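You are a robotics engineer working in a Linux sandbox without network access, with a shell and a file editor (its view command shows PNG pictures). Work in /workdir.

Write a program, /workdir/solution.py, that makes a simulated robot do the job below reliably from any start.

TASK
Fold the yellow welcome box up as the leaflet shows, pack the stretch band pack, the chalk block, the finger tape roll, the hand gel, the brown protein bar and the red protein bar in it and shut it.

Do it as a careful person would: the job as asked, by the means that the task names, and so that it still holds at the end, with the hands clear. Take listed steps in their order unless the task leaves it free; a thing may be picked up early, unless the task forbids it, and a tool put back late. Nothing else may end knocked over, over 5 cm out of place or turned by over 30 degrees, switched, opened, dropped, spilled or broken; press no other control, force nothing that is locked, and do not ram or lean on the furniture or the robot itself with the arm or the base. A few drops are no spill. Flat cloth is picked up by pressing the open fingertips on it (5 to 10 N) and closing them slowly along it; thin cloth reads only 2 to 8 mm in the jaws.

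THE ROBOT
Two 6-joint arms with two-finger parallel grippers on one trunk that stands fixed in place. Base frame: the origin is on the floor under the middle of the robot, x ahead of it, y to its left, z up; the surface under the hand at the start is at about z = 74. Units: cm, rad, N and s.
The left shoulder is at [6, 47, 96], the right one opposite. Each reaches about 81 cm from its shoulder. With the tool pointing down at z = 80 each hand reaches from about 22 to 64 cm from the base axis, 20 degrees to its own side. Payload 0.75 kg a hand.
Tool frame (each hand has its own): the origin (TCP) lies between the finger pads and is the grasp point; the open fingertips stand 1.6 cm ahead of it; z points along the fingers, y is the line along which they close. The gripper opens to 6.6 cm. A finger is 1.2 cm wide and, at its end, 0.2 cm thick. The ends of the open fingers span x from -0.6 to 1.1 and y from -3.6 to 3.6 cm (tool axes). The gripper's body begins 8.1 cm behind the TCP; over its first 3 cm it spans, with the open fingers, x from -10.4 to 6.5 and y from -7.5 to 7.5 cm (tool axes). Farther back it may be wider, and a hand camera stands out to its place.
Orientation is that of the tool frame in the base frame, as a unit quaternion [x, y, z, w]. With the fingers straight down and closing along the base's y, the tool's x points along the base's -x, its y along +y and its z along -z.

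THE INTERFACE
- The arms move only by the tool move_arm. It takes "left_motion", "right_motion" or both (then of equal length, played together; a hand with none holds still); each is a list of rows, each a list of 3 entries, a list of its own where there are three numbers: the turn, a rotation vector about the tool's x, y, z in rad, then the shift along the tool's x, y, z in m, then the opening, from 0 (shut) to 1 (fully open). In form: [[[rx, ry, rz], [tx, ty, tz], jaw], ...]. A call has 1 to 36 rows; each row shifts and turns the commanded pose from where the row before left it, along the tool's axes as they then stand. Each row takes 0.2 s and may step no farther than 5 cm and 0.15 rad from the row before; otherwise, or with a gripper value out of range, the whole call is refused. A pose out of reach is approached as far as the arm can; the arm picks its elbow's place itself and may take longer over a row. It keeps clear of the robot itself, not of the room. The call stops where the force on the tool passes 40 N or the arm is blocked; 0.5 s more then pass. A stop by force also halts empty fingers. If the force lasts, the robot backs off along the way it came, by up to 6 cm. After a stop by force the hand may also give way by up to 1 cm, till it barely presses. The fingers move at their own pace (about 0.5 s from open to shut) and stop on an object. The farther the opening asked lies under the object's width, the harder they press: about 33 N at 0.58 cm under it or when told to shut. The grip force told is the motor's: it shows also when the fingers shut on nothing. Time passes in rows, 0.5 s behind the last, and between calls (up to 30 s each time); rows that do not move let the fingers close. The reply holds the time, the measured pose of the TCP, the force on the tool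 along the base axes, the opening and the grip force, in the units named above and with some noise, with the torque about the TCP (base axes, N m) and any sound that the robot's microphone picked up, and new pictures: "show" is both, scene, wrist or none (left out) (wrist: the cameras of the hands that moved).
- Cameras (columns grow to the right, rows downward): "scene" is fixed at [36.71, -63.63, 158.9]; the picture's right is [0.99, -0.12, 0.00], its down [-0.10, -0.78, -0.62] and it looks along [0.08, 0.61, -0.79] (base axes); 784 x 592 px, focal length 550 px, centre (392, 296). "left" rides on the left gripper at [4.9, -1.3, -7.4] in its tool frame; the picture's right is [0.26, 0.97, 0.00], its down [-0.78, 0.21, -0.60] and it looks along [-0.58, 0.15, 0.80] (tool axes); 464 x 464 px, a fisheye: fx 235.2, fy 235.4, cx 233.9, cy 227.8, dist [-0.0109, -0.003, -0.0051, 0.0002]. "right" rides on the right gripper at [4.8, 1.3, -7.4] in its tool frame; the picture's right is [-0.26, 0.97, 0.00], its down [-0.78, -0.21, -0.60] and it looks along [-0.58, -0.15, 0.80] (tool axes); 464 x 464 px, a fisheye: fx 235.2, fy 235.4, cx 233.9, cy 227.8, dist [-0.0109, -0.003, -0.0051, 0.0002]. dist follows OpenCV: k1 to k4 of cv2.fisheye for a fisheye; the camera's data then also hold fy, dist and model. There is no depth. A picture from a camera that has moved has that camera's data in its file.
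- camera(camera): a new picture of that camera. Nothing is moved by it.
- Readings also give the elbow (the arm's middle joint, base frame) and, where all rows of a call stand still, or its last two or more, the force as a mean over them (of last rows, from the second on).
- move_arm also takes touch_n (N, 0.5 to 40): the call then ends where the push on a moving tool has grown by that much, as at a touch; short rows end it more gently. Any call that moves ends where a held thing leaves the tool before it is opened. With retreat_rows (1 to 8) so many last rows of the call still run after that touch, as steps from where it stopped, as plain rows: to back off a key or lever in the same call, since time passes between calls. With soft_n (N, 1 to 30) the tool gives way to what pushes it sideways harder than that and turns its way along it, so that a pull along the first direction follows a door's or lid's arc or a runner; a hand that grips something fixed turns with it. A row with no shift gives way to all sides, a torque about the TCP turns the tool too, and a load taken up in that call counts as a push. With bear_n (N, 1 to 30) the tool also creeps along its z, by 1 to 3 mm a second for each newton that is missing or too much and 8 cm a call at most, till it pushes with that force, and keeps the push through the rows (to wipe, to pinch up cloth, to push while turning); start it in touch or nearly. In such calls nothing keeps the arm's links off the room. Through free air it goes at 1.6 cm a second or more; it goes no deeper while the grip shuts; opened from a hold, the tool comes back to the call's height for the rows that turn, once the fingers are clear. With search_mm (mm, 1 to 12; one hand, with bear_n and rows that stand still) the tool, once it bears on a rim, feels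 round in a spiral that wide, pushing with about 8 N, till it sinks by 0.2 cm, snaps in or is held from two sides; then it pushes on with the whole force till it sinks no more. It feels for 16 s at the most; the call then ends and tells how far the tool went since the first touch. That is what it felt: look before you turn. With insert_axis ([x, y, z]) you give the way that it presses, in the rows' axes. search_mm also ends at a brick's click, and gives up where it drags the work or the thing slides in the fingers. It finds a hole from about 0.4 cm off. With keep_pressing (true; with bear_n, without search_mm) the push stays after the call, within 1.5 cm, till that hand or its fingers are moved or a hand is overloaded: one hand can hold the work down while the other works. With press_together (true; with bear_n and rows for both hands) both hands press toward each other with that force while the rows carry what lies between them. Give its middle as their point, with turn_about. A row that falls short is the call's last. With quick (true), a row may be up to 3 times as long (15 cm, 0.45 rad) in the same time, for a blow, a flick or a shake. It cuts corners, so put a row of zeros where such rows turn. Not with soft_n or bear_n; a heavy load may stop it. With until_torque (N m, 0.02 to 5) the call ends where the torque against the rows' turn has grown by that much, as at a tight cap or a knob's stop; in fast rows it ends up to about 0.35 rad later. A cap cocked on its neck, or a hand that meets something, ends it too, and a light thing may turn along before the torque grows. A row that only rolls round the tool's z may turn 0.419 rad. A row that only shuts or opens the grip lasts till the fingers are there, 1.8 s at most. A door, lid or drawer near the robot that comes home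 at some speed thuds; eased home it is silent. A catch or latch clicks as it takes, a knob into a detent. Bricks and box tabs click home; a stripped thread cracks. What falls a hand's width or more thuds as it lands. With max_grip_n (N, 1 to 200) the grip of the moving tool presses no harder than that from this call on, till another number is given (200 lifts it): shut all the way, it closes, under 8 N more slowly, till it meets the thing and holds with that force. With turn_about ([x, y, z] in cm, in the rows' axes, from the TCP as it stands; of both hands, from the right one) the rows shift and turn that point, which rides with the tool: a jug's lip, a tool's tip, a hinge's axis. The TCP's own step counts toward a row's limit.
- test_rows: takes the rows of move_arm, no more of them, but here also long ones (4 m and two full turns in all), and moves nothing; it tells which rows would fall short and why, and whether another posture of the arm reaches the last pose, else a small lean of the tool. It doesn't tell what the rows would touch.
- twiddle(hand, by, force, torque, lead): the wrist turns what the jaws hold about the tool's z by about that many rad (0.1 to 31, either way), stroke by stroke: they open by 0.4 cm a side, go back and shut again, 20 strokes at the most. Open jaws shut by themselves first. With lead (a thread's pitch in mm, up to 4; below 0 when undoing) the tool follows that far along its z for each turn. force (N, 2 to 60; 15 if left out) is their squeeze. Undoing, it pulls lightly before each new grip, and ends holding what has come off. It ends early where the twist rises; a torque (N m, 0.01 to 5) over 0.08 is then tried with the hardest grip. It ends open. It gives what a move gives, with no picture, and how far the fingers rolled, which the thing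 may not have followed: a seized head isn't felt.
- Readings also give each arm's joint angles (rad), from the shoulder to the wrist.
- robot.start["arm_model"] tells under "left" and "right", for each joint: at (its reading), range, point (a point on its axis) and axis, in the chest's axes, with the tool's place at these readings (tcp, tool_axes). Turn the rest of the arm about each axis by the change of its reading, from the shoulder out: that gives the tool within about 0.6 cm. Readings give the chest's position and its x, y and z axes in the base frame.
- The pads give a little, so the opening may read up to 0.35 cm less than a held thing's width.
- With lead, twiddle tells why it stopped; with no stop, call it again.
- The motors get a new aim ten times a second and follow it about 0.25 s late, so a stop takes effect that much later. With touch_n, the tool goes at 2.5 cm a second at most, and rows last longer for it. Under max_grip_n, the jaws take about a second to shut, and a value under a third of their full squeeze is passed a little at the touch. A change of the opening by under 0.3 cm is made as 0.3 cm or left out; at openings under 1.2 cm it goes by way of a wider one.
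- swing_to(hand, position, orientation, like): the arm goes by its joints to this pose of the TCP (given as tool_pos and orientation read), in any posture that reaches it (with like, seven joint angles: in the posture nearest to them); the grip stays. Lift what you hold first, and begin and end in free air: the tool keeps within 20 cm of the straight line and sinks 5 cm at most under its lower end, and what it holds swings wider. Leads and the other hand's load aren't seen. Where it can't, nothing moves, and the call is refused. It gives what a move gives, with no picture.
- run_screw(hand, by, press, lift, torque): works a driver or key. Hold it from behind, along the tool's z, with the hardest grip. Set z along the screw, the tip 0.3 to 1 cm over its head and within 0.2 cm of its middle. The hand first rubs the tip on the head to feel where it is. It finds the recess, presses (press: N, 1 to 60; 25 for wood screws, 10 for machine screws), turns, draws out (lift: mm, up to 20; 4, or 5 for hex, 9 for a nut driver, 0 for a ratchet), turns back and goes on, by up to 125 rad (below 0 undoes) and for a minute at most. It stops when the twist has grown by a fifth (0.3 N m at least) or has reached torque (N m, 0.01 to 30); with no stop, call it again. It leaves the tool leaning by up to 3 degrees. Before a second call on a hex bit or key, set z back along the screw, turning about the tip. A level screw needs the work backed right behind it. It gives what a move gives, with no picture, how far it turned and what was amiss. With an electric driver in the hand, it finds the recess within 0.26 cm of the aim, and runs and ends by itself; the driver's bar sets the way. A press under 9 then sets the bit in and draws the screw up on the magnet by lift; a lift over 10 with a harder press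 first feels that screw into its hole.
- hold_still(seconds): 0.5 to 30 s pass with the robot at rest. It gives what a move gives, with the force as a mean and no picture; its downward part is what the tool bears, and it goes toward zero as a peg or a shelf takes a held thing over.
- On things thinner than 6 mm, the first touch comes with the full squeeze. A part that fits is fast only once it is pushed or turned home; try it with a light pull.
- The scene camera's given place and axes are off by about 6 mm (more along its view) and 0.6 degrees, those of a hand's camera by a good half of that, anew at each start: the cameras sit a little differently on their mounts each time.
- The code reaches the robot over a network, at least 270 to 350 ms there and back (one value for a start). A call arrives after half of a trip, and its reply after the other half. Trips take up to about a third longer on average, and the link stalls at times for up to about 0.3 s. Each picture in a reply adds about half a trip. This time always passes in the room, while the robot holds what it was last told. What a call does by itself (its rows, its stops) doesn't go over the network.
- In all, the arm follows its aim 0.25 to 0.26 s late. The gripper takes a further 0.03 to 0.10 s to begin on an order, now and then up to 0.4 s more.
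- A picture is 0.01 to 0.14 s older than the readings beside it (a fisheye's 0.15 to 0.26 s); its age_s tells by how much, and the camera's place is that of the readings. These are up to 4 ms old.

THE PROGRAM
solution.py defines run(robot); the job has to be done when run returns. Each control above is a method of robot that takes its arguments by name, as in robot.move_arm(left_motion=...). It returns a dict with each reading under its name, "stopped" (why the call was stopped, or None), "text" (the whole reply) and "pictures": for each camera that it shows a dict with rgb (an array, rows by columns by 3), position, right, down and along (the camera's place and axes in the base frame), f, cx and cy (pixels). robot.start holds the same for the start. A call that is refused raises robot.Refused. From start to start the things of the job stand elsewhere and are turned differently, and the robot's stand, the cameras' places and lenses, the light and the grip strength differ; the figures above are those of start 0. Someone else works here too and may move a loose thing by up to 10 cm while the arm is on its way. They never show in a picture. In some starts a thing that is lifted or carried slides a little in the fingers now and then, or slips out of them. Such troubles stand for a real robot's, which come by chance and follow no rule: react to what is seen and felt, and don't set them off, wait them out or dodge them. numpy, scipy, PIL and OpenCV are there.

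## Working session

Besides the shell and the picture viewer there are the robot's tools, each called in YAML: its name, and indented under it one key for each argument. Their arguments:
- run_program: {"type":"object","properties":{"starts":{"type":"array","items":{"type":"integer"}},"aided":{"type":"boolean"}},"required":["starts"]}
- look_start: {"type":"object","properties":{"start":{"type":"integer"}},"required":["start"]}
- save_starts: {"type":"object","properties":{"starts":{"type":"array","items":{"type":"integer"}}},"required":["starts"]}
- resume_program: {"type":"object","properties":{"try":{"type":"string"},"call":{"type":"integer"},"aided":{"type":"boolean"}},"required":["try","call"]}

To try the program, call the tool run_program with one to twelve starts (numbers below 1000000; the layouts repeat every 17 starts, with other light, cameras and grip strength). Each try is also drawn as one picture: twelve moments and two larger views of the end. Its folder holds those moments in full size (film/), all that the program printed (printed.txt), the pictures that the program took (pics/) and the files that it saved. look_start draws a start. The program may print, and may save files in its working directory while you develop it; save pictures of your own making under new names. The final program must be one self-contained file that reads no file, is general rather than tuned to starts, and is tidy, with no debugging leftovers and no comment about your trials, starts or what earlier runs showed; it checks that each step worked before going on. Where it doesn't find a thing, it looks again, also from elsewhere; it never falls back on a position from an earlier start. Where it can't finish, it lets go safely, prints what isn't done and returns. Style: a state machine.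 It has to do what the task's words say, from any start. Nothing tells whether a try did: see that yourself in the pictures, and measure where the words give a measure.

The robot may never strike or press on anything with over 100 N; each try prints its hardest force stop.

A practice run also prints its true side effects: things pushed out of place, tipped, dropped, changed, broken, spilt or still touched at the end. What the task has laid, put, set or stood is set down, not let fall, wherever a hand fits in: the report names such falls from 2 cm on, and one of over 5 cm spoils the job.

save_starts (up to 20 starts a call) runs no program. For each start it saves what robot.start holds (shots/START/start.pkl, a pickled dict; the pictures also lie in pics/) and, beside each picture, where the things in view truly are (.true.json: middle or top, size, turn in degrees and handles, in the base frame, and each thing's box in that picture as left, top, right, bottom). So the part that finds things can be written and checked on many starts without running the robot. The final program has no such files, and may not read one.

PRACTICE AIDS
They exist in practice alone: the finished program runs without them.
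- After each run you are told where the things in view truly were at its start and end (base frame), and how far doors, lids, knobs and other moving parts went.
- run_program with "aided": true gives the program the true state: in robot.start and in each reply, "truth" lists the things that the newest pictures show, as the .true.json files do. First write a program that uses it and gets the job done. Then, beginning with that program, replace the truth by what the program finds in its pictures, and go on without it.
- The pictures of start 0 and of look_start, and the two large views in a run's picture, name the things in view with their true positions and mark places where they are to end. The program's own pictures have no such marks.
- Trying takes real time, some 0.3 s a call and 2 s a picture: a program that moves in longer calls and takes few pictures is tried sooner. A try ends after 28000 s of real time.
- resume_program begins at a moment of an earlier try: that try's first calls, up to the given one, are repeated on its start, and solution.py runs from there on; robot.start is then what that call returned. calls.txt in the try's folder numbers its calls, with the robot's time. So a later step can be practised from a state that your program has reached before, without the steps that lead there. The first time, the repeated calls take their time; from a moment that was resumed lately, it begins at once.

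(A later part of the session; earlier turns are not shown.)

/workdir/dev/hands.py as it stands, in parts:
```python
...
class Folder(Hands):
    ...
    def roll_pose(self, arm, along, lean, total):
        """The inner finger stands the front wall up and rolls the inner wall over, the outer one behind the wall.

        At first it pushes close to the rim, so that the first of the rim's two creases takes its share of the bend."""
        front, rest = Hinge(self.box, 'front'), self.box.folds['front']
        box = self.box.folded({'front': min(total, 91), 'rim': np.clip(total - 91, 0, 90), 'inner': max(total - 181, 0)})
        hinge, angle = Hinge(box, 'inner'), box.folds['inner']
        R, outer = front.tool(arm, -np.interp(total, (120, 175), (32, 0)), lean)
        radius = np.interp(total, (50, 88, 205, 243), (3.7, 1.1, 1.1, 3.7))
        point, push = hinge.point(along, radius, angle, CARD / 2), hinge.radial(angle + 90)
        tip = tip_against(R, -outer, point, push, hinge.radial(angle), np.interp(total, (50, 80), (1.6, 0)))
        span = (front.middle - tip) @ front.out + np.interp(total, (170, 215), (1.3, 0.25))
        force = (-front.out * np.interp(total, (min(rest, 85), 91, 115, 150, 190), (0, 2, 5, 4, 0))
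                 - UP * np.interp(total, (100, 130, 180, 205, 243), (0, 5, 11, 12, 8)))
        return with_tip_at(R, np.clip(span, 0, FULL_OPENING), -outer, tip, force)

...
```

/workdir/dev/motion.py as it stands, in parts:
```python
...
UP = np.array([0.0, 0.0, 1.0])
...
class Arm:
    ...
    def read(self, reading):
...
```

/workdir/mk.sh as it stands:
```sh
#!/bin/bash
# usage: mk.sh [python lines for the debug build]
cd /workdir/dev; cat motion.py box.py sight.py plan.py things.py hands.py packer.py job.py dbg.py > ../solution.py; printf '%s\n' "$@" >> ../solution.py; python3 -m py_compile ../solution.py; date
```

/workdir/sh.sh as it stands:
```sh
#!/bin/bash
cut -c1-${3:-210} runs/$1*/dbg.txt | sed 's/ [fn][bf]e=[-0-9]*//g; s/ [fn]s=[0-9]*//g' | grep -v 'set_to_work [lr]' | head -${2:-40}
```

resume_program:
  try: "072_start120"
  call: 177
  aided: true

```text
start 120: the program ran to its end; ended at 550 s after 39 calls; force stops 0; side effects: none; picture: runs/078_start120/film.png
truly, at the start (base frame, cm): yellow welcome box middle [39.5, -3.4, 74.1], turned -168.0 degrees; stretch band pack middle [46.1, 37.8, 75.0], turned -4.0 degrees; yellow welcome box inside top [39.6, -3.6, 74.3], turned -168.0 degrees; chalk block middle [45.5, 25.7, 75.1], turned -115.0 degrees; finger tape roll middle [57.6, 28.9, 75.2], turned -113.0 degrees; hand gel middle [54.5, 21.0, 75.0], turned 3.0 degrees; brown protein bar middle [34.0, 22.1, 74.9], turned 14.0 degrees; red protein bar middle [34.3, 32.2, 74.9], turned -16.0 degrees; yellow welcome box right side middle [26.4, -6.3, 74.1], turned to 0.0 degrees (shut 90.0, open 0.0); yellow welcome box right front ear middle [24.0, 4.7, 74.1], turned to -0.0 degrees (shut 90.0, open 0.0);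 yellow welcome box front wall middle [37.1, 7.8, 74.1], turned to -0.0 degrees (shut 90.0, open 0.0); yellow welcome box wall top middle [36.5, 10.8, 74.1], turned to -0.0 degrees (shut 90.0, open 0.0); yellow welcome box right back ear middle [28.8, -17.3, 74.1], turned to 0.0 degrees (shut 90.0, open 0.0); yellow welcome box inner wall middle [35.8, 13.7, 74.1], turned to -0.0 degrees (shut 90.0, open 0.0); yellow welcome box back wall middle [42.0, -14.6, 74.1], turned to -0.0 degrees (shut 90.0, open 0.0); small yellow plate middle [56.5, 40.5, 78.6], turned 0.0 degrees
truly, at the end (base frame, cm): yellow welcome box middle [40.6, -4.0, 74.2], turned -169.0 degrees; stretch band pack middle [46.1, 37.8, 75.0], turned -4.0 degrees; yellow welcome box inside top [40.6, -4.2, 74.3], turned -169.0 degrees; chalk block middle [45.5, 25.7, 75.1], turned -115.0 degrees; finger tape roll middle [57.6, 28.9, 75.2], turned -113.0 degrees; hand gel middle [54.5, 21.0, 75.0], turned 3.0 degrees; brown protein bar middle [34.0, 22.1, 74.9], turned 14.0 degrees; red protein bar middle [34.3, 32.2, 74.9], turned -16.0 degrees; yellow welcome box right lid wing middle [32.6, -28.6, 74.2], turned to 0.5 degrees (shut 90.0, open 0.0); yellow welcome box lid middle [44.7, -25.9, 74.1], turned to 0.0 degrees (shut 90.0, open 0.0); yellow welcome box lid flap middle [46.6, -36.2, 74.2], turned to 0.4 degrees (shut 90.0, open 0.0); yellow welcome box right back ear middle [34.3, -13.7, 77.1], turned to 89.2 degrees (shut 90.0, open 0.0); star collar middle [45.5, 46.0, 74.9], turned -56.0 degrees; dumbbell bar middle [36.5, 52.0, 76.1], turned 89.0 degrees; yellow welcome box back wall middle [42.7, -15.2, 74.2], turned to -0.0 degrees (shut 90.0, open 0.0); yellow welcome box wall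 top middle [38.3, 7.9, 78.9], turned to 31.1 degrees (shut 90.0, open 0.0)
truly, parts that move: yellow welcome box right side turns from 90 (shut) to 0 (open) degrees: 0 at the start, 0 to 86 on the way, 85.9 at the end; yellow welcome box right front ear turns from 90 (shut) to 0 (open) degrees: -0 at the start, -0 to 100.9 on the way, 88.5 at the end; yellow welcome box front wall turns from 90 (shut) to 0 (open) degrees: -0 at the start, -0 to 91 on the way, 52.3 at the end; yellow welcome box wall top turns from 90 (shut) to 0 (open) degrees: -0 at the start, -0 to 59.3 on the way, 31.1 at the end; yellow welcome box right back ear turns from 90 (shut) to 0 (open) degrees: 0 at the start, 0 to 89.5 on the way, 89.2 at the end; yellow welcome box inner wall turns from 90 (shut) to 0 (open) degrees: -0 at the start, -0 to 121.5 on the way, 69.5 at the end; yellow welcome box back wall turns from 90 (shut) to 0 (open) degrees: -0 at the start, -0.9 to 0.2 on the way, -0 at the end; yellow welcome box left back ear turns from 90 (shut) to 0 (open) degrees: 89.1 at the start, 88.7 to 89.1 on the way, 88.7 at the end
#212 roll_front: the front wall springs open again
#214 Not done: the box is not folded up; the stretch band pack is not packed; the chalk block is not packed; the finger tape roll is not packed; the hand gel is not packed; the brown protein bar is not packed; the red protein bar is not packed; the lid is not shut
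```

```bash
cd /workdir && ./sh.sh 078 50
```

```text
== MARK roll_front #177 t=468
#177   choose set_to_work [0, 0, 32, 22, 0, 15] [2.27 1.55] 1.9s
#183   V [40.26 -4.08] 11.2 q 0.96 {} T 40.2 -4.0 12/0 inner=20 rim=2
#184 roll_front l d [0.1  0.05 0.17] F [-3.  3.  2.] op 0.00 T 40.2 -4.0 12/0 front=38 inner=20 rim=2
#185 roll_front l d [ 0.03  0.   -0.06] F [-1.  0. -4.] op 0.00 T 40.2 -4.0 12/0 front=38 inner=20 rim=2
#186 roll_front l d [ 0.07  0.03 -0.02] F [-0.  2. -4.] op 0.00 T 40.2 -4.0 12/0 front=38 inner=20 rim=2
#187 roll_front l d [ 0.04 -0.04  0.11] F [-4.  6.  2.] op 0.00 T 40.2 -4.0 12/0 front=46 inner=21 rim=3
#188 roll_front l d [ 0.01 -0.17 -0.01] F [-5.  6.  1.] op 0.00 T 40.2 -4.0 12/0 front=55 inner=23 rim=4
#189 roll_front l d [-0.06 -0.13  0.19] F [-5.  5.  1.] op 0.00 T 40.2 -4.0 12/0 front=66 inner=23 rim=3
#190 roll_front l d [-0.05 -0.24  0.38] F [-4.  7.  2.] op 0.20 T 40.2 -4.0 12/0 front=77 inner=23 rim=4
#191 roll_front l d [-0.23 -0.29  0.33] F [-5.  7.  3.] op 1.28 T 40.2 -4.0 12/0 front=85 inner=23 rim=4
#192 roll_front l d [-0.14 -0.53  0.39] F [-4.  6.  2.] op 1.65 T 40.2 -4.0 12/0 front=89 inner=23 rim=4
#193 roll_front l d [-0.19 -0.64  0.37] F [-3.  8.  2.] op 2.03 T 40.2 -4.0 12/0 front=90 inner=26 rim=6
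#194 roll_front l d [-0.2  -0.63  0.43] F [-3.  8.  4.] op 2.41 T 40.2 -4.0 12/0 front=90 inner=31 rim=8
#195 roll_front l d [-0.21 -0.6   0.39] F [-3.  8.  6.] op 2.70 T 40.2 -4.0 12/0 front=90 inner=36 rim=11
#196 roll_front l d [-0.24 -0.62  0.31] F [-4.  9.  7.] op 3.10 T 40.2 -4.0 12/0 front=91 inner=42 rim=14
#197 roll_front l d [-0.22 -0.56  0.28] F [-2.  7.  6.] op 3.39 T 40.2 -4.0 12/0 front=91 inner=47 rim=18
#198 roll_front l d [-0.25 -0.43  0.21] F [-3.  9.  7.] op 3.77 T 40.2 -4.0 12/0 front=91 inner=52 rim=21
#199 roll_front l d [-0.27 -0.24 -0.07] F [-3.  8.  7.] op 4.26 T 40.2 -4.0 12/0 front=91 inner=60 rim=26
#200 roll_front l d [-0.29 -0.09 -0.41] F [-5.  9.  6.] op 4.61 T 40.2 -4.0 12/0 front=91 inner=65 rim=36
#201 roll_front l d [-0.31  0.06 -0.43] F [-5.  8.  8.] op 4.90 T 40.2 -4.0 12/0 front=91 inner=70 rim=40
#202 roll_front l d [-0.29  0.2  -0.14] F [-4.  6. 10.] op 4.93 T 40.2 -4.0 12/0 front=91 inner=75 rim=38
#203 roll_front l d [-0.34  0.42 -0.77] F [-5.  6.  6.] op 4.93 T 40.2 -4.0 12/0 front=91 inner=90 rim=40
#204 roll_front l d [-0.36  0.4  -0.66] F [-4.  7.  4.] op 4.55 T 40.2 -4.0 12/0 front=88 inner=96 rim=40
#206 roll_front l d [-0.35 -0.1   0.15] F [ 4. -7.  6.] op 2.90 T 40.1 -3.7 11/0 front=89 inner=110 rim=40
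#207 clamp_front l d [ 0.37 -0.09  0.97] F [ 3. -6.  6.] op 0.81 T 40.4 -4.0 11/0 front=90 inner=122 rim=58
#208 clamp_front l d [ 0.01  0.01 -0.01] F [ 1. -2. 14.] op 0.81 T 40.4 -4.0 11/1 back=-1 front=90 inner=120 rim=59
#209 roll_front l d [ 0.28  0.12 -0.08] F [ 2. -3.  1.] op 6.61 T 40.5 -3.8 11/0 front=57 inner=70 rim=31
#212   V [40.77 -4.12] 10.3 q 0.76 0.74 0.56 0.8 0.92 0.88 {'front': 50, 'inner': 62} T 40.6 -4.0 11/0 front=52 inner=70 rim=31
!! #212 roll_front: the front wall springs open again
== MARK give_up #214 t=543
!! #214 Not done: the box is not folded up; the stretch band pack is not packed; the chalk block is not packed; the finger tape roll is not packed; the hand gel is not packed; the brown protein bar is not packe
```

```bash
cd /workdir && python3 - <<'EOF'
p='dev/hands.py'; s=open(p).read()
def rep(a,b,n=1):
    global s
    assert s.count(a)>=1,a
    s=s.replace(a,b)
rep("np.interp(total, (50, 88, 150, 200), (3.7, 1.5, 1.9, 3.7))","np.interp(total, (50, 88, 205, 243), (3.7, 1.1, 1.1, 3.7))")
rep("""(0, 3, 9, 6, 0))
                 - UP * np.interp(total, (100, 130, 180, 205), (0, 5, 8, 8)))""","""(0, 2, 5, 4, 0))
                 - UP * np.interp(total, (100, 130, 180, 205, 243), (0, 5, 11, 12, 8)))""")
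open(p,'w').write(s)
EOF
./mk.sh "RESUME=('072_start120','roll_front')" "STOP_AT='crease_lid_flaps'" "SHOW_IN=('roll_front',)" "TRIES=1"
```

```text
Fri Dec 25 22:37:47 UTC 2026
```

resume_program:
  try: "072_start120"
  call: 177
  aided: true

```text
start 120: the program ran to its end; ended at 558 s after 46 calls; force stops 0; side effects: none; picture: runs/079_start120/film.png
truly, at the start (base frame, cm): yellow welcome box middle [39.5, -3.4, 74.1], turned -168.0 degrees; stretch band pack middle [46.1, 37.8, 75.0], turned -4.0 degrees; yellow welcome box inside top [39.6, -3.6, 74.3], turned -168.0 degrees; chalk block middle [45.5, 25.7, 75.1], turned -115.0 degrees; finger tape roll middle [57.6, 28.9, 75.2], turned -113.0 degrees; hand gel middle [54.5, 21.0, 75.0], turned 3.0 degrees; brown protein bar middle [34.0, 22.1, 74.9], turned 14.0 degrees; red protein bar middle [34.3, 32.2, 74.9], turned -16.0 degrees; yellow welcome box right side middle [26.4, -6.3, 74.1], turned to 0.0 degrees (shut 90.0, open 0.0); yellow welcome box right front ear middle [24.0, 4.7, 74.1], turned to -0.0 degrees (shut 90.0, open 0.0); yellow welcome box front wall middle [37.1, 7.8, 74.1], turned to -0.0 degrees (shut 90.0, open 0.0); yellow welcome box wall top middle [36.5, 10.8, 74.1], turned to -0.0 degrees (shut 90.0, open 0.0); yellow welcome box right back ear middle [28.8, -17.3, 74.1], turned to 0.0 degrees (shut 90.0, open 0.0); yellow welcome box inner wall middle [35.8, 13.7, 74.1], turned to -0.0 degrees (shut 90.0, open 0.0); yellow welcome box back wall middle [42.0, -14.6, 74.1], turned to -0.0 degrees (shut 90.0, open 0.0); small yellow plate middle [56.5, 40.5, 78.6], turned 0.0 degrees
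truly, at the end (base frame, cm): yellow welcome box middle [40.2, -3.6, 74.2], turned -169.0 degrees; stretch band pack middle [46.1, 37.8, 75.0], turned -4.0 degrees; yellow welcome box inside top [40.3, -3.8, 74.3], turned -169.0 degrees; chalk block middle [45.5, 25.7, 75.1], turned -115.0 degrees; finger tape roll middle [57.6, 28.9, 75.2], turned -113.0 degrees; hand gel middle [54.5, 21.0, 75.0], turned 3.0 degrees; brown protein bar middle [34.0, 22.1, 74.9], turned 14.0 degrees; red protein bar middle [34.3, 32.2, 74.9], turned -16.0 degrees; yellow welcome box wall top middle [38.6, 4.6, 79.7], turned to 85.3 degrees (shut 90.0, open 0.0); yellow welcome box inner wall middle [38.7, 4.2, 77.0], turned to 93.9 degrees (shut 90.0, open 0.0); yellow welcome box front wall middle [38.6, 4.9, 76.9], turned to 89.5 degrees (shut 90.0, open 0.0); yellow welcome box right side middle [29.7, -5.7, 76.9], turned to 89.0 degrees (shut 90.0, open 0.0); yellow welcome box left side middle [50.7, -1.6, 76.9], turned to 89.0 degrees (shut 90.0, open 0.0); yellow welcome box right back ear middle [34.2, -13.4, 77.0], turned to 88.7 degrees (shut 90.0, open 0.0); yellow welcome box left back ear middle [49.5, -10.4, 77.0], turned to 88.3 degrees (shut 90.0, open 0.0); yellow welcome box right lid wing middle [32.5, -28.3, 74.2], turned to 0.5 degrees (shut 90.0, open 0.0)
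truly, parts that move: yellow welcome box right side turns from 90 (shut) to 0 (open) degrees: 0 at the start, 0 to 90 on the way, 89 at the end; yellow welcome box right front ear turns from 90 (shut) to 0 (open) degrees: -0 at the start, -0 to 104.7 on the way, 89.6 at the end; yellow welcome box front wall turns from 90 (shut) to 0 (open) degrees: -0 at the start, -0 to 91.2 on the way, 89.5 at the end; yellow welcome box wall top turns from 90 (shut) to 0 (open) degrees: -0 at the start, -0 to 97 on the way, 85.3 at the end; yellow welcome box right back ear turns from 90 (shut) to 0 (open) degrees: 0 at the start, 0 to 89.5 on the way, 88.7 at the end; yellow welcome box inner wall turns from 90 (shut) to 0 (open) degrees: -0 at the start, -0 to 109.9 on the way, 93.9 at the end; yellow welcome box back wall turns from 90 (shut) to 0 (open) degrees: -0 at the start, -0.4 to 0.2 on the way, -0.2 at the end; yellow welcome box left back ear turns from 90 (shut) to 0 (open) degrees: 89.1 at the start, 88.3 to 89.1 on the way, 88.3 at the end
```

```bash
cd /workdir && ./sh.sh 079 50 | tail -n +11
```

```text
#191 roll_front l d [-0.07 -0.04  0.24] F [-5.  7.  3.] op 1.16 T 40.2 -3.9 12/0 front=85 inner=22 rim=4
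#192 roll_front l d [-0.04 -0.28  0.31] F [-4.  6.  3.] op 1.45 T 40.2 -3.9 12/0 front=89 inner=22 rim=4
#193 roll_front l d [-0.06 -0.32  0.3 ] F [-3.  8.  3.] op 1.74 T 40.2 -3.9 12/0 front=90 inner=24 rim=5
#194 roll_front l d [-0.08 -0.24  0.34] F [-3.  6.  5.] op 2.03 T 40.2 -3.9 12/0 front=90 inner=28 rim=7
#195 roll_front l d [-0.09 -0.16  0.35] F [-3.  8.  7.] op 2.35 T 40.2 -3.9 12/0 front=90 inner=32 rim=10
#196 roll_front l d [-0.08 -0.17  0.31] F [-3.  7.  9.] op 2.64 T 40.2 -4.0 12/0 front=91 inner=39 rim=13
#197 roll_front l d [-0.05 -0.24  0.36] F [-4.  8. 10.] op 2.61 T 40.2 -4.0 12/0 front=91 inner=43 rim=16
#198 roll_front l d [-0.03 -0.23  0.36] F [-3.  6. 11.] op 2.93 T 40.2 -4.0 12/0 front=91 inner=44 rim=24
#199 roll_front l d [-0.01 -0.33  0.33] F [-2.  4. 11.] op 2.96 T 40.2 -4.0 12/0 front=91 inner=45 rim=33
#200 roll_front l d [-0.01 -0.32  0.08] F [-2.  3. 10.] op 2.96 T 40.2 -4.0 12/0 front=90 inner=45 rim=52
#201 roll_front l d [-0.04 -0.18  0.1 ] F [-1.  3. 13.] op 2.96 T 40.2 -4.0 12/0 front=89 inner=46 rim=59
#202 roll_front l d [-0.07 -0.04 -0.01] F [ 2. -1. 13.] op 2.67 T 40.2 -4.0 12/0 front=87 inner=46 rim=69
#203 roll_front l d [-0.08 -0.   -0.21] F [-1.  2. 10.] op 2.41 T 40.2 -4.0 12/0 front=87 inner=46 rim=80
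#204 roll_front l d [-0.11  0.15 -0.26] F [-2.  4.  9.] op 2.41 T 40.2 -4.0 12/0 front=88 inner=46 rim=88
#206 roll_front l d [-0.34  0.44 -0.72] F [-0.  1.  5.] op 2.87 T 40.0 -3.2 11/0 front=89 inner=58 rim=97
#207 clamp_front l d [ 0.22 -0.35  0.48] F [-0.  0.  3.] op 1.74 T 40.2 -3.8 11/0 front=89 inner=89 rim=79
#208 clamp_front l d [ 0.    0.03 -0.  ] F [ 3. -4. 14.] op 1.74 T 40.2 -3.8 11/0 front=89 inner=90 rim=78
#209 clamp_front l d [-0.   -0.15  0.36] F [ 5. -8. -1.] op 0.84 T 40.3 -3.9 11/0 front=90 inner=110 rim=70
#210 clamp_front l d [-0.01  0.19 -0.03] F [ 0. -2.  7.] op 0.87 T 40.3 -3.7 11/0 front=90 inner=108 rim=72
#211 roll_front l d [ 0.19  0.24 -0.01] F [ 0. -0. -1.] op 6.61 T 40.3 -3.7 11/0 front=90 inner=105 rim=74
#215   V [40.39 -4.02] 11.0 q 0.8 0.9 0.92 0.91 0.9 0.89 {'front': 88, 'inner': 62} T 40.3 -3.7 11/0 front=90 inner=105 rim=74
== MARK lock_front #215 t=546
#217   V [40.43 -3.74] 10.7 q 0.9 {} T 40.3 -3.7 11/0 front=90 inner=105 rim=74
#218 press_rim l d [-0.04  0.17  0.19] F [-0. -1.  2.] op 0.00 
#221 heard: click, click
#221 press_rim l d [-0.11 -0.27  0.13] F [ 5. -6. 26.] op 0.00 
#222 press_rim l d [-0.33 -0.37 -0.19] F [ 0.  1. -3.] op 0.00 
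```

```bash
cd /workdir; ls; wc -l dev/*.py; cat mk.sh; cat sh.sh
```

```text
__pycache__
an1.py
an10.py
an11.py
an2.py
an3.py
an4.py
an5.py
an6.py
an7.py
an8.py
an9.py
crop.py
dev
dry.py
ev.pkl
ev.py
evvar.py
f.txt
it0.py
lg.py
lib.py
mk.sh
mkset.py
mont.py
n.txt
o0.txt
o1.txt
off.py
ov.py
pics
rect.py
runs
sets
sh.sh
shots
solution.py
start0
t1.py
t10.py
t11.py
t12.py
t2.py
t3.py
t4.py
t5.py
t6.py
t7.py
t8.py
t9.py
tl.py
v
vl.py
    73 dev/base0.py
   123 dev/box.py
   111 dev/dbg.py
    27 dev/e1.py
    35 dev/e10.py
    29 dev/e11.py
    20 dev/e12.py
    11 dev/e2.py
    24 dev/e3.py
     7 dev/e4.py
    11 dev/e5.py
    17 dev/e6.py
    12 dev/e7.py
    13 dev/e8.py
    20 dev/e9.py
   554 dev/hands.py
   207 dev/hands_old1.py
   273 dev/hands_old2.py
   321 dev/hands_old3.py
   390 dev/hands_old4.py
   490 dev/hands_old5.py
   524 dev/hands_old6.py
   556 dev/hands_old7.py
   207 dev/job.py
    24 dev/kin0.py
   271 dev/motion.py
    72 dev/p1.py
   129 dev/packer.py
   171 dev/plan.py
    70 dev/prim0.py
   238 dev/sight.py
   233 dev/sight_old1.py
    71 dev/things.py
    26 dev/x1.py
    19 dev/x2.py
  5379 total
#!/bin/bash
# usage: mk.sh [python lines for the debug build]
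cd /workdir/dev; cat motion.py box.py sight.py plan.py things.py hands.py packer.py job.py dbg.py > ../solution.py; printf '%s\n' "$@" >> ../solution.py; python3 -m py_compile ../solution.py; date
#!/bin/bash
cut -c1-${3:-210} runs/$1*/dbg.txt | sed 's/ [fn][bf]e=[-0-9]*//g; s/ [fn]s=[0-9]*//g' | grep -v 'set_to_work [lr]' | head -${2:-40}
```

```bash
cd /workdir; cat dev/motion.py dev/box.py
```

```text
from collections import namedtuple
from functools import cached_property
from itertools import combinations, product
from types import MappingProxyType

import numpy as np
import cv2
from scipy.optimize import least_squares
from scipy.spatial.transform import Rotation

UP = np.array([0.0, 0.0, 1.0])
TABLE = 74.0
FULL_OPENING = 6.6


class Setback(Exception):
    """A step did not go as planned and may be tried again."""


def unit(v):
    v = np.asarray(v, float)
    return v / max(np.linalg.norm(v), 1e-12)


def level(v):
    return unit([v[0], v[1], 0.0])


def rot(v):
    return cv2.Rodrigues(np.asarray(v, float))[0]


def rotvec(R):
    return Rotation.from_matrix(R).as_rotvec()


def spin(axis, degrees):
    return rot(unit(axis) * np.radians(degrees))


def leaning(toward, degrees):
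    """Direction that points down, leant by so many degrees toward a level direction."""
    a = np.radians(degrees)
    return level(toward) * np.sin(a) - UP * np.cos(a)


def tool_axes(z, x=None, y=None):
    """Tool orientation with the fingers along z and its x (or y) axis as near as may be to the one given."""
    z = unit(z)
    if x is None:
        x = np.cross(y, z)
    x = unit(x - z * np.dot(x, z))
    return np.stack([x, np.cross(z, x), z], 1)


Pose = namedtuple('Pose', 'R p jaw load', defaults=(None, None, None, np.zeros(6)))


def lowest_corner(R, y=0.0):
    """The lowest point of a fingertip's end, in the tool's axes."""
    return np.array([0.42 - 0.52 * np.clip(R[2, 0] / 0.1, -1, 1), y, 1.6])


def touching(R, point, jaw=0.0, finger=0, force=(0, 0, 0)):
    """The pose in which a fingertip (-1, 1, or 0 for both) lies at a point and pushes with a force."""
    reach = R @ lowest_corner(R, finger * jaw / 2)
    return Pose(R, point - reach, jaw, np.r_[force, np.cross(reach, force)])


def raised(pose, height):
    return Pose(pose.R, pose.p + UP * height, pose.jaw)


class Kinematics:
    JOINTS = [0, 1, 3, 4, 5, 6]
    WEIGHT = np.array([1, 1, 1, 20, 20, 20.0])

    def __init__(self, model, chest):
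        j = self.JOINTS
        self.q0 = np.array(model['at'])[j]
        self.limits = np.array(model['range'])[j]
        self.points = np.array(model['point'])[j] + chest
        self.axes = np.array([unit(a) for a in np.array(model['axis'])[j]])
        self.p0 = np.array(model['tcp']) + chest
        self.R0 = Rotation.from_matrix(np.array(model['tool_axes']).T).as_matrix()
        self.shoulder = self.points[1]

    def chain(self, q):
        R, t, axes, points = np.eye(3), np.zeros(3), [], []
        for a, c, dq in zip(self.axes, self.points, q - self.q0):
            axes.append(R @ a)
            points.append(R @ c + t)
            r = rot(a * dq)
            t = R @ (c - r @ c) + t
            R = R @ r
        return R @ self.R0, R @ self.p0 + t, np.array(axes), np.array(points)

    def forward(self, q):
        return self.chain(q)[:2]

    def jacobian(self, q):
        _, p, axes, points = self.chain(q)
        return np.vstack([np.cross(axes, p - points).T, axes.T])

    def inverse(self, R, p, q):
        """Joint angles near q for a tool pose, and how far they miss it."""
        q = np.array(q, float)
        for _ in range(40):
            R1, p1, axes, points = self.chain(q)
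            e = np.r_[p - p1, cv2.Rodrigues(R @ R1.T)[0].ravel()] * self.WEIGHT
            if np.linalg.norm(e) < 2e-3:
                break
            J = np.vstack([np.cross(axes, p1 - points).T, axes.T]) * self.WEIGHT[:, None]
            d = np.linalg.solve(J.T @ J + 0.1 * np.eye(6), J.T @ e)
            q = np.clip(q + d * min(1.0, 0.4 / np.abs(d).max()), self.limits[:, 0], self.limits[:, 1])
        return q, float(np.linalg.norm(e))

    def solve(self, R, p):
        """Joint angles for a tool pose in the usual posture, elbow up and wrist bent down."""
        x, y, _ = p - R[:, 2] * 20 - self.shoulder
        return self.inverse(R, p, [np.arctan2(y, x) * self.axes[0, 2], 0.6, 1.0, 0.0, 1.3, 0.0])


class Arm:
    """One arm. Rows are planned in joint space, so that sag and friction lag can be made up for."""
    FRICTION = np.array([5.4, 12.5, 6.8, 2.5, 1.5, 4.0]) / 1000
    SAG = np.array([0.0, 22.0, 9.0, 0.0, 0.0, 0.0]) / 1000
    STIFFNESS = np.array([70, 285, 165, 40, 60, 15.0]) * 100

    def __init__(self, name, reading):
        self.name = name
        self.kin = Kinematics(reading['arm_model'][name], np.array(reading['chest position']))
        self.offset = np.zeros(6)
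        self.camera_shift, self.camera_turn, self.table_tint = np.zeros(3), np.eye(3), None
        self.read(reading)
        self.jaw = self.opening
        self.load = np.zeros(6)
        self.sense = np.zeros(6)
        self.bias = np.zeros(6)
        self.q = self.q_now
        self.aim = self.command = (self.R, self.p)
        self.lost = True

    def read(self, reading):
        n = self.name
        self.told = Rotation.from_quat(reading[n + '_orientation']).as_matrix(), np.array(reading[n + '_tool_pos'], float)
        self.opening = reading[n + '_opening']
        self.force = np.array(reading.get(n + '_mean force', reading[n + '_wrist_force']), float)
        joints = np.array(reading[n + '_joint angles'])[Kinematics.JOINTS]
        self.q_now = self.kin.inverse(*self.told, joints)[0] + self.offset
        self.R, self.p = self.kin.forward(self.q_now)

    def view(self, picture):
        """A picture of this arm's camera, put where the camera truly is."""
        view = View(picture)
        R, p = self.told
        view.eye = self.p + self.R @ ((view.eye - p) @ R + self.camera_shift)
        view.R = self.R @ self.camera_turn @ R.T @ view.R
        return view

    def give(self, q, load):
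        return self.kin.jacobian(q).T @ load / self.STIFFNESS

    def lead(self, q, p):
        """What has to be added to joint angles q for the arm to come to rest at them, bearing its load."""
        weight = np.ones(6)
        weight[1] = np.linalg.norm((p - self.kin.shoulder)[:2]) / 55
        return weight * (self.FRICTION * self.sense - self.SAG) + self.give(q, self.load) + self.bias - self.offset

    def rebase(self):
        """Take the pose that is read as the one aimed at, with the command left as it is."""
        q_command = self.kin.inverse(*self.command, self.q_now)[0]
        self.bias += q_command - self.q_now - self.lead(self.q_now, self.p)
        self.q, self.aim = self.q_now, (self.R, self.p)

    def rows(self, way, step, turn):
        """Rows that lead through poses; what a pose leaves open stays as it is."""
        out = []
        for R1, p1, jaw1, load1 in way:
            (R0, p0), jaw0, load0 = self.aim, self.jaw, self.load
            R1 = R0 if R1 is None else R1
            p1 = p0 if p1 is None else np.asarray(p1, float)
            jaw1 = jaw0 if jaw1 is None else jaw1
            w = rotvec(R0.T @ R1)
            n = 1 + int(max(np.linalg.norm(p1 - p0) / step, np.linalg.norm(w) / turn, np.linalg.norm((load1 - load0)[:3]) / 6))
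            for t in np.arange(1, n + 1) / n:
                R, p = R0 @ rot(w * t), p0 + (p1 - p0) * t
                q = self.kin.inverse(R, p, self.q)[0]
                self.sense = np.clip(self.sense + (q - self.q) / 0.002, -1, 1)
                self.bias = self.bias * np.exp(-np.linalg.norm(p - self.aim[1]) / 10)
                self.q, self.aim = q, (R, p)
                self.jaw, self.load = jaw0 + (jaw1 - jaw0) * t, load0 + (load1 - load0) * t
                out += self.rows_to(*self.kin.forward(q + self.lead(q, p)))
        return out

    def rows_to(self, R, p):
        Rc, pc = self.command
        w = rotvec(Rc.T @ R)
        n = int(max(np.linalg.norm(p - pc) / 4.9, np.linalg.norm(w) / 0.145)) + 1
        out = []
        for k in range(n):
            shift = (Rc @ rot(w * k / n)).T @ (p - pc) / n / 100
            out.append([(w / n).tolist(), shift.tolist(), float(np.clip(self.jaw / FULL_OPENING, 0, 1))])
        self.command = (R, p)
        return out


class Rig:
    """Both arms behind one robot interface."""

    def __init__(self, robot):
        self.robot = robot
        self.reply = robot.start
        self.left, self.right = Arm('left', robot.start), Arm('right', robot.start)
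        self.arms = (self.left, self.right)
        self.clicks = 0

    def take(self, reply):
        self.reply = reply
        self.clicks += str(reply.get('heard')).count('click')
        for arm in self.arms:
            arm.read(reply)
        return reply

    def swing(self, arm, R, p, q=None):
        """Go to a pose by the joints; after this the commanded pose is known exactly."""
        q = arm.kin.inverse(R, p, arm.q_now if q is None else q)[0] - arm.offset
        R, p = arm.kin.forward(q)
        self.take(self.robot.swing_to(hand=arm.name, position=[float(c) for c in p],
                                      orientation=Rotation.from_matrix(R).as_quat().tolist(),
                                      like=np.insert(q, 2, 0.0).tolist()))
        arm.command, arm.lost = (R, p), False
        arm.sense = np.sign(q + arm.offset - arm.q)
        arm.rebase()

    def move(self, ways, step=3.5, turn=0.12, rest=0, show=None, **options):
        """Run {arm: waypoints} together. Returns False if the robot stopped the motion."""
        plans = {arm: arm.rows(way, step, turn) for arm, way in ways.items()}
        length = max(len(rows) for rows in plans.values()) + rest
        for arm, rows in plans.items():
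            rows += [[[0, 0, 0], [0, 0, 0], rows[-1][2]]] * (length - len(rows))
        for first in range(0, length, 36):
            call = {arm.name + '_motion': rows[first:first + 36] for arm, rows in plans.items()}
            if show and first + 36 >= length:
                call['show'] = show
            reply = self.take(self.robot.move_arm(**call, **options))
            if reply['stopped'] or 'out of reach' in reply['text']:
                for arm in self.arms if 'force' in str(reply['stopped']) else plans:
                    arm.command, arm.lost, arm.load = arm.told, True, np.zeros(6)
                    arm.rebase()
                return False
        return True

    def go(self, arm, *way, **options):
        return self.move({arm: way}, **options)

    def settle(self, arm, tolerance=0.12, tries=2):
        """Work off what is left of the position error, in free air."""
        R, p = arm.aim
        for _ in range(tries):
            if np.linalg.norm(arm.p - p) < tolerance:
                break
            arm.rebase()
            self.go(arm, Pose(R, p))

    def wait(self, seconds):
        self.take(self.robot.hold_still(seconds=seconds))

    def picture(self, arm):
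        self.go(arm, Pose(load=arm.load), show='wrist')
        return self.reply['pictures'][arm.name]


CARD = 0.3
U, V = np.array([1.0, 0.0, 0.0]), np.array([0.0, 1.0, 0.0])


class Panel:
    """A convex piece of the blank, in the flat blank's axes; its hinge runs through pivot, and it lies toward out."""

    def __init__(self, parent, pivot, out, outline):
        self.parent = parent
        self.pivot = np.array([*pivot, CARD / 2])
        self.out = np.array([*out, 0.0])
        self.axis = np.cross(self.out, UP)
        outline = np.array(outline, float)
        self.outline = outline if cv2.contourArea(outline.astype(np.float32), True) > 0 else outline[::-1]
        along = np.roll(self.outline, -1, 0) - self.outline
        self.normals = along[:, ::-1] * [1, -1] / np.linalg.norm(along, axis=1)[:, None]
        self.offsets = (self.normals * self.outline).sum(1)
        self.width = ((self.outline - pivot) @ np.array(out)).max()

    def covers(self, uv):
        return (uv @ self.normals.T <= self.offsets).all(-1)


def lay_out_blank():
    def strip(half, v0, v1, taper=0.0):
        return [(-half, v0), (half, v0), (half - taper, v1), (taper - half, v1)]

    panels = {'base': Panel(None, (0, 0), (0, 1), strip(10.65, -8.65, 8.65)),
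              'front': Panel('base', (0, 8.65), (0, 1), strip(10.8, 8.65, 14.15)),
              'rim': Panel('front', (0, 14.15), (0, 1), strip(10.3, 14.15, 14.81)),
              'inner': Panel('rim', (0, 14.81), (0, 1), strip(10.3, 14.81, 20.15)),
              'back': Panel('base', (0, -8.65), (0, -1), strip(10.8, -8.65, -14.16)),
              'lid': Panel('back', (0, -14.16), (0, -1), strip(10.21, -14.16, -30.48)),
              'tuck': Panel('lid', (0, -30.48), (0, -1), strip(9.7, -30.48, -35.1, 1.0))}
    for side, s in (('near', -1), ('far', 1)):
        flip = np.array([s, 1])
        panels[side + ' side'] = Panel('base', (s * 10.65, 0), (s, 0),
                                       np.array([(10.65, -8.31), (16.15, -8.31), (16.15, 8.31), (10.65, 8.31)]) * flip)
        panels[side + ' wing'] = Panel('lid', (s * 10.21, -22.3), (s, 0), np.array(
            [(10.21, -14.7), (12.05, -15.4), (13.1, -16.6), (14.05, -18.15), (14.88, -20.2), (14.88, -27.9), (10.21, -29.9)]) * flip)
        panels[side + ' tab'] = Panel('inner', (s * 6.0, 20.15), (0, 1),
                                      np.array([(4.2, 20.15), (7.7, 20.15), (7.5, 20.45), (4.4, 20.45)]) * flip)
        for end, t in (('front', 1), ('back', -1)):
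            panels[f'{side} {end} ear'] = Panel(side + ' side', (s * 13.4, t * 8.31), (0, t), np.array(
                [(11.0, 8.31), (16.0, 8.31), (16.0, 12.1), (15.12, 14.3), (11.0, 14.3)]) * [s, t])
    return panels


PANELS = lay_out_blank()


def carried_by(name):
    return [name] + [n for key, panel in PANELS.items() if panel.parent == name for n in carried_by(key)]


def sample_edges(spacing=0.5):
    """Points along every panel's outline: {name: (points, outward normals, whether the edge is a crease)}."""
    samples = {}
    for name, panel in PANELS.items():
        points, normals = [], []
        for a, b, normal in zip(panel.outline, np.roll(panel.outline, -1, 0), panel.normals):
            n = int(np.linalg.norm(b - a) / spacing)
            points += [a + (b - a) * (k + 0.5) / n for k in range(n)]
            normals += [normal] * n
        points, normals = np.array(points), np.array(normals)
        joined = [other for key, other in PANELS.items() if key == panel.parent or other.parent == name]
        crease = np.any([other.covers(points + normals * 0.02) for other in joined], 0)
        samples[name] = (np.c_[points, np.full(len(points), CARD / 2)], np.c_[normals, np.zeros(len(points))], crease)
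    return samples


EDGES = sample_edges()
EDGE_OWNERS = np.array([name for name, (points, _, _) in EDGES.items() for _ in points])


class Box:
    """The box's pose (origin under the middle of its floor, v toward its front) and its folds in degrees."""

    def __init__(self, R, p, folds=None):
        self.R, self.p = np.array(R, float), np.array(p, float)
        self.folds = MappingProxyType({name: 0.0 for name in PANELS} if folds is None else dict(folds))

    def __call__(self, u, v=None, z=0.0):
        return self.p + self.R @ (u if v is None else np.array([u, v, z], float))

    def folded(self, folds):
        return Box(self.R, self.p, {**self.folds, **folds})

    @property
    def yaw(self):
        return np.degrees(np.arctan2(self.R[1, 0], self.R[0, 0]))

    @cached_property
    def frames(self):
        """For each panel the turn and shift that take it from the flat blank to where it is."""
        frames = {}
        for name, panel in PANELS.items():
            R, t = frames.get(panel.parent, (self.R, self.p))
            r = spin(panel.axis, self.folds[name])
            frames[name] = (R @ r, R @ (panel.pivot - r @ panel.pivot) + t)
        return frames

    @cached_property
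    def heights(self):
        return {name: (PANELS[name].outline @ R[2, :2]).max() + t[2] for name, (R, t) in self.frames.items()}

    @property
    def top(self):
        """The height that a hand has to pass over; a raised lid is gone round instead."""
        lid = carried_by('back') if self.folds['back'] > 35 and self.folds['lid'] < 45 else ()
        return max(height for name, height in self.heights.items() if name not in lid)

    def depth(self, eye, rays):
        """How far along each ray the first panel lies."""
        nearest = np.full(len(rays), np.inf)
        for name, (R, t) in self.frames.items():
            start, way = (eye - t) @ R, rays @ R
            far = (CARD / 2 - start[2]) / np.where(np.abs(way[:, 2]) < 1e-6, 1e-6, way[:, 2])
            hit = (far > 0) & PANELS[name].covers(start[:2] + way[:, :2] * far[:, None])
            nearest = np.where(hit, np.minimum(nearest, far), nearest)
        return nearest
```

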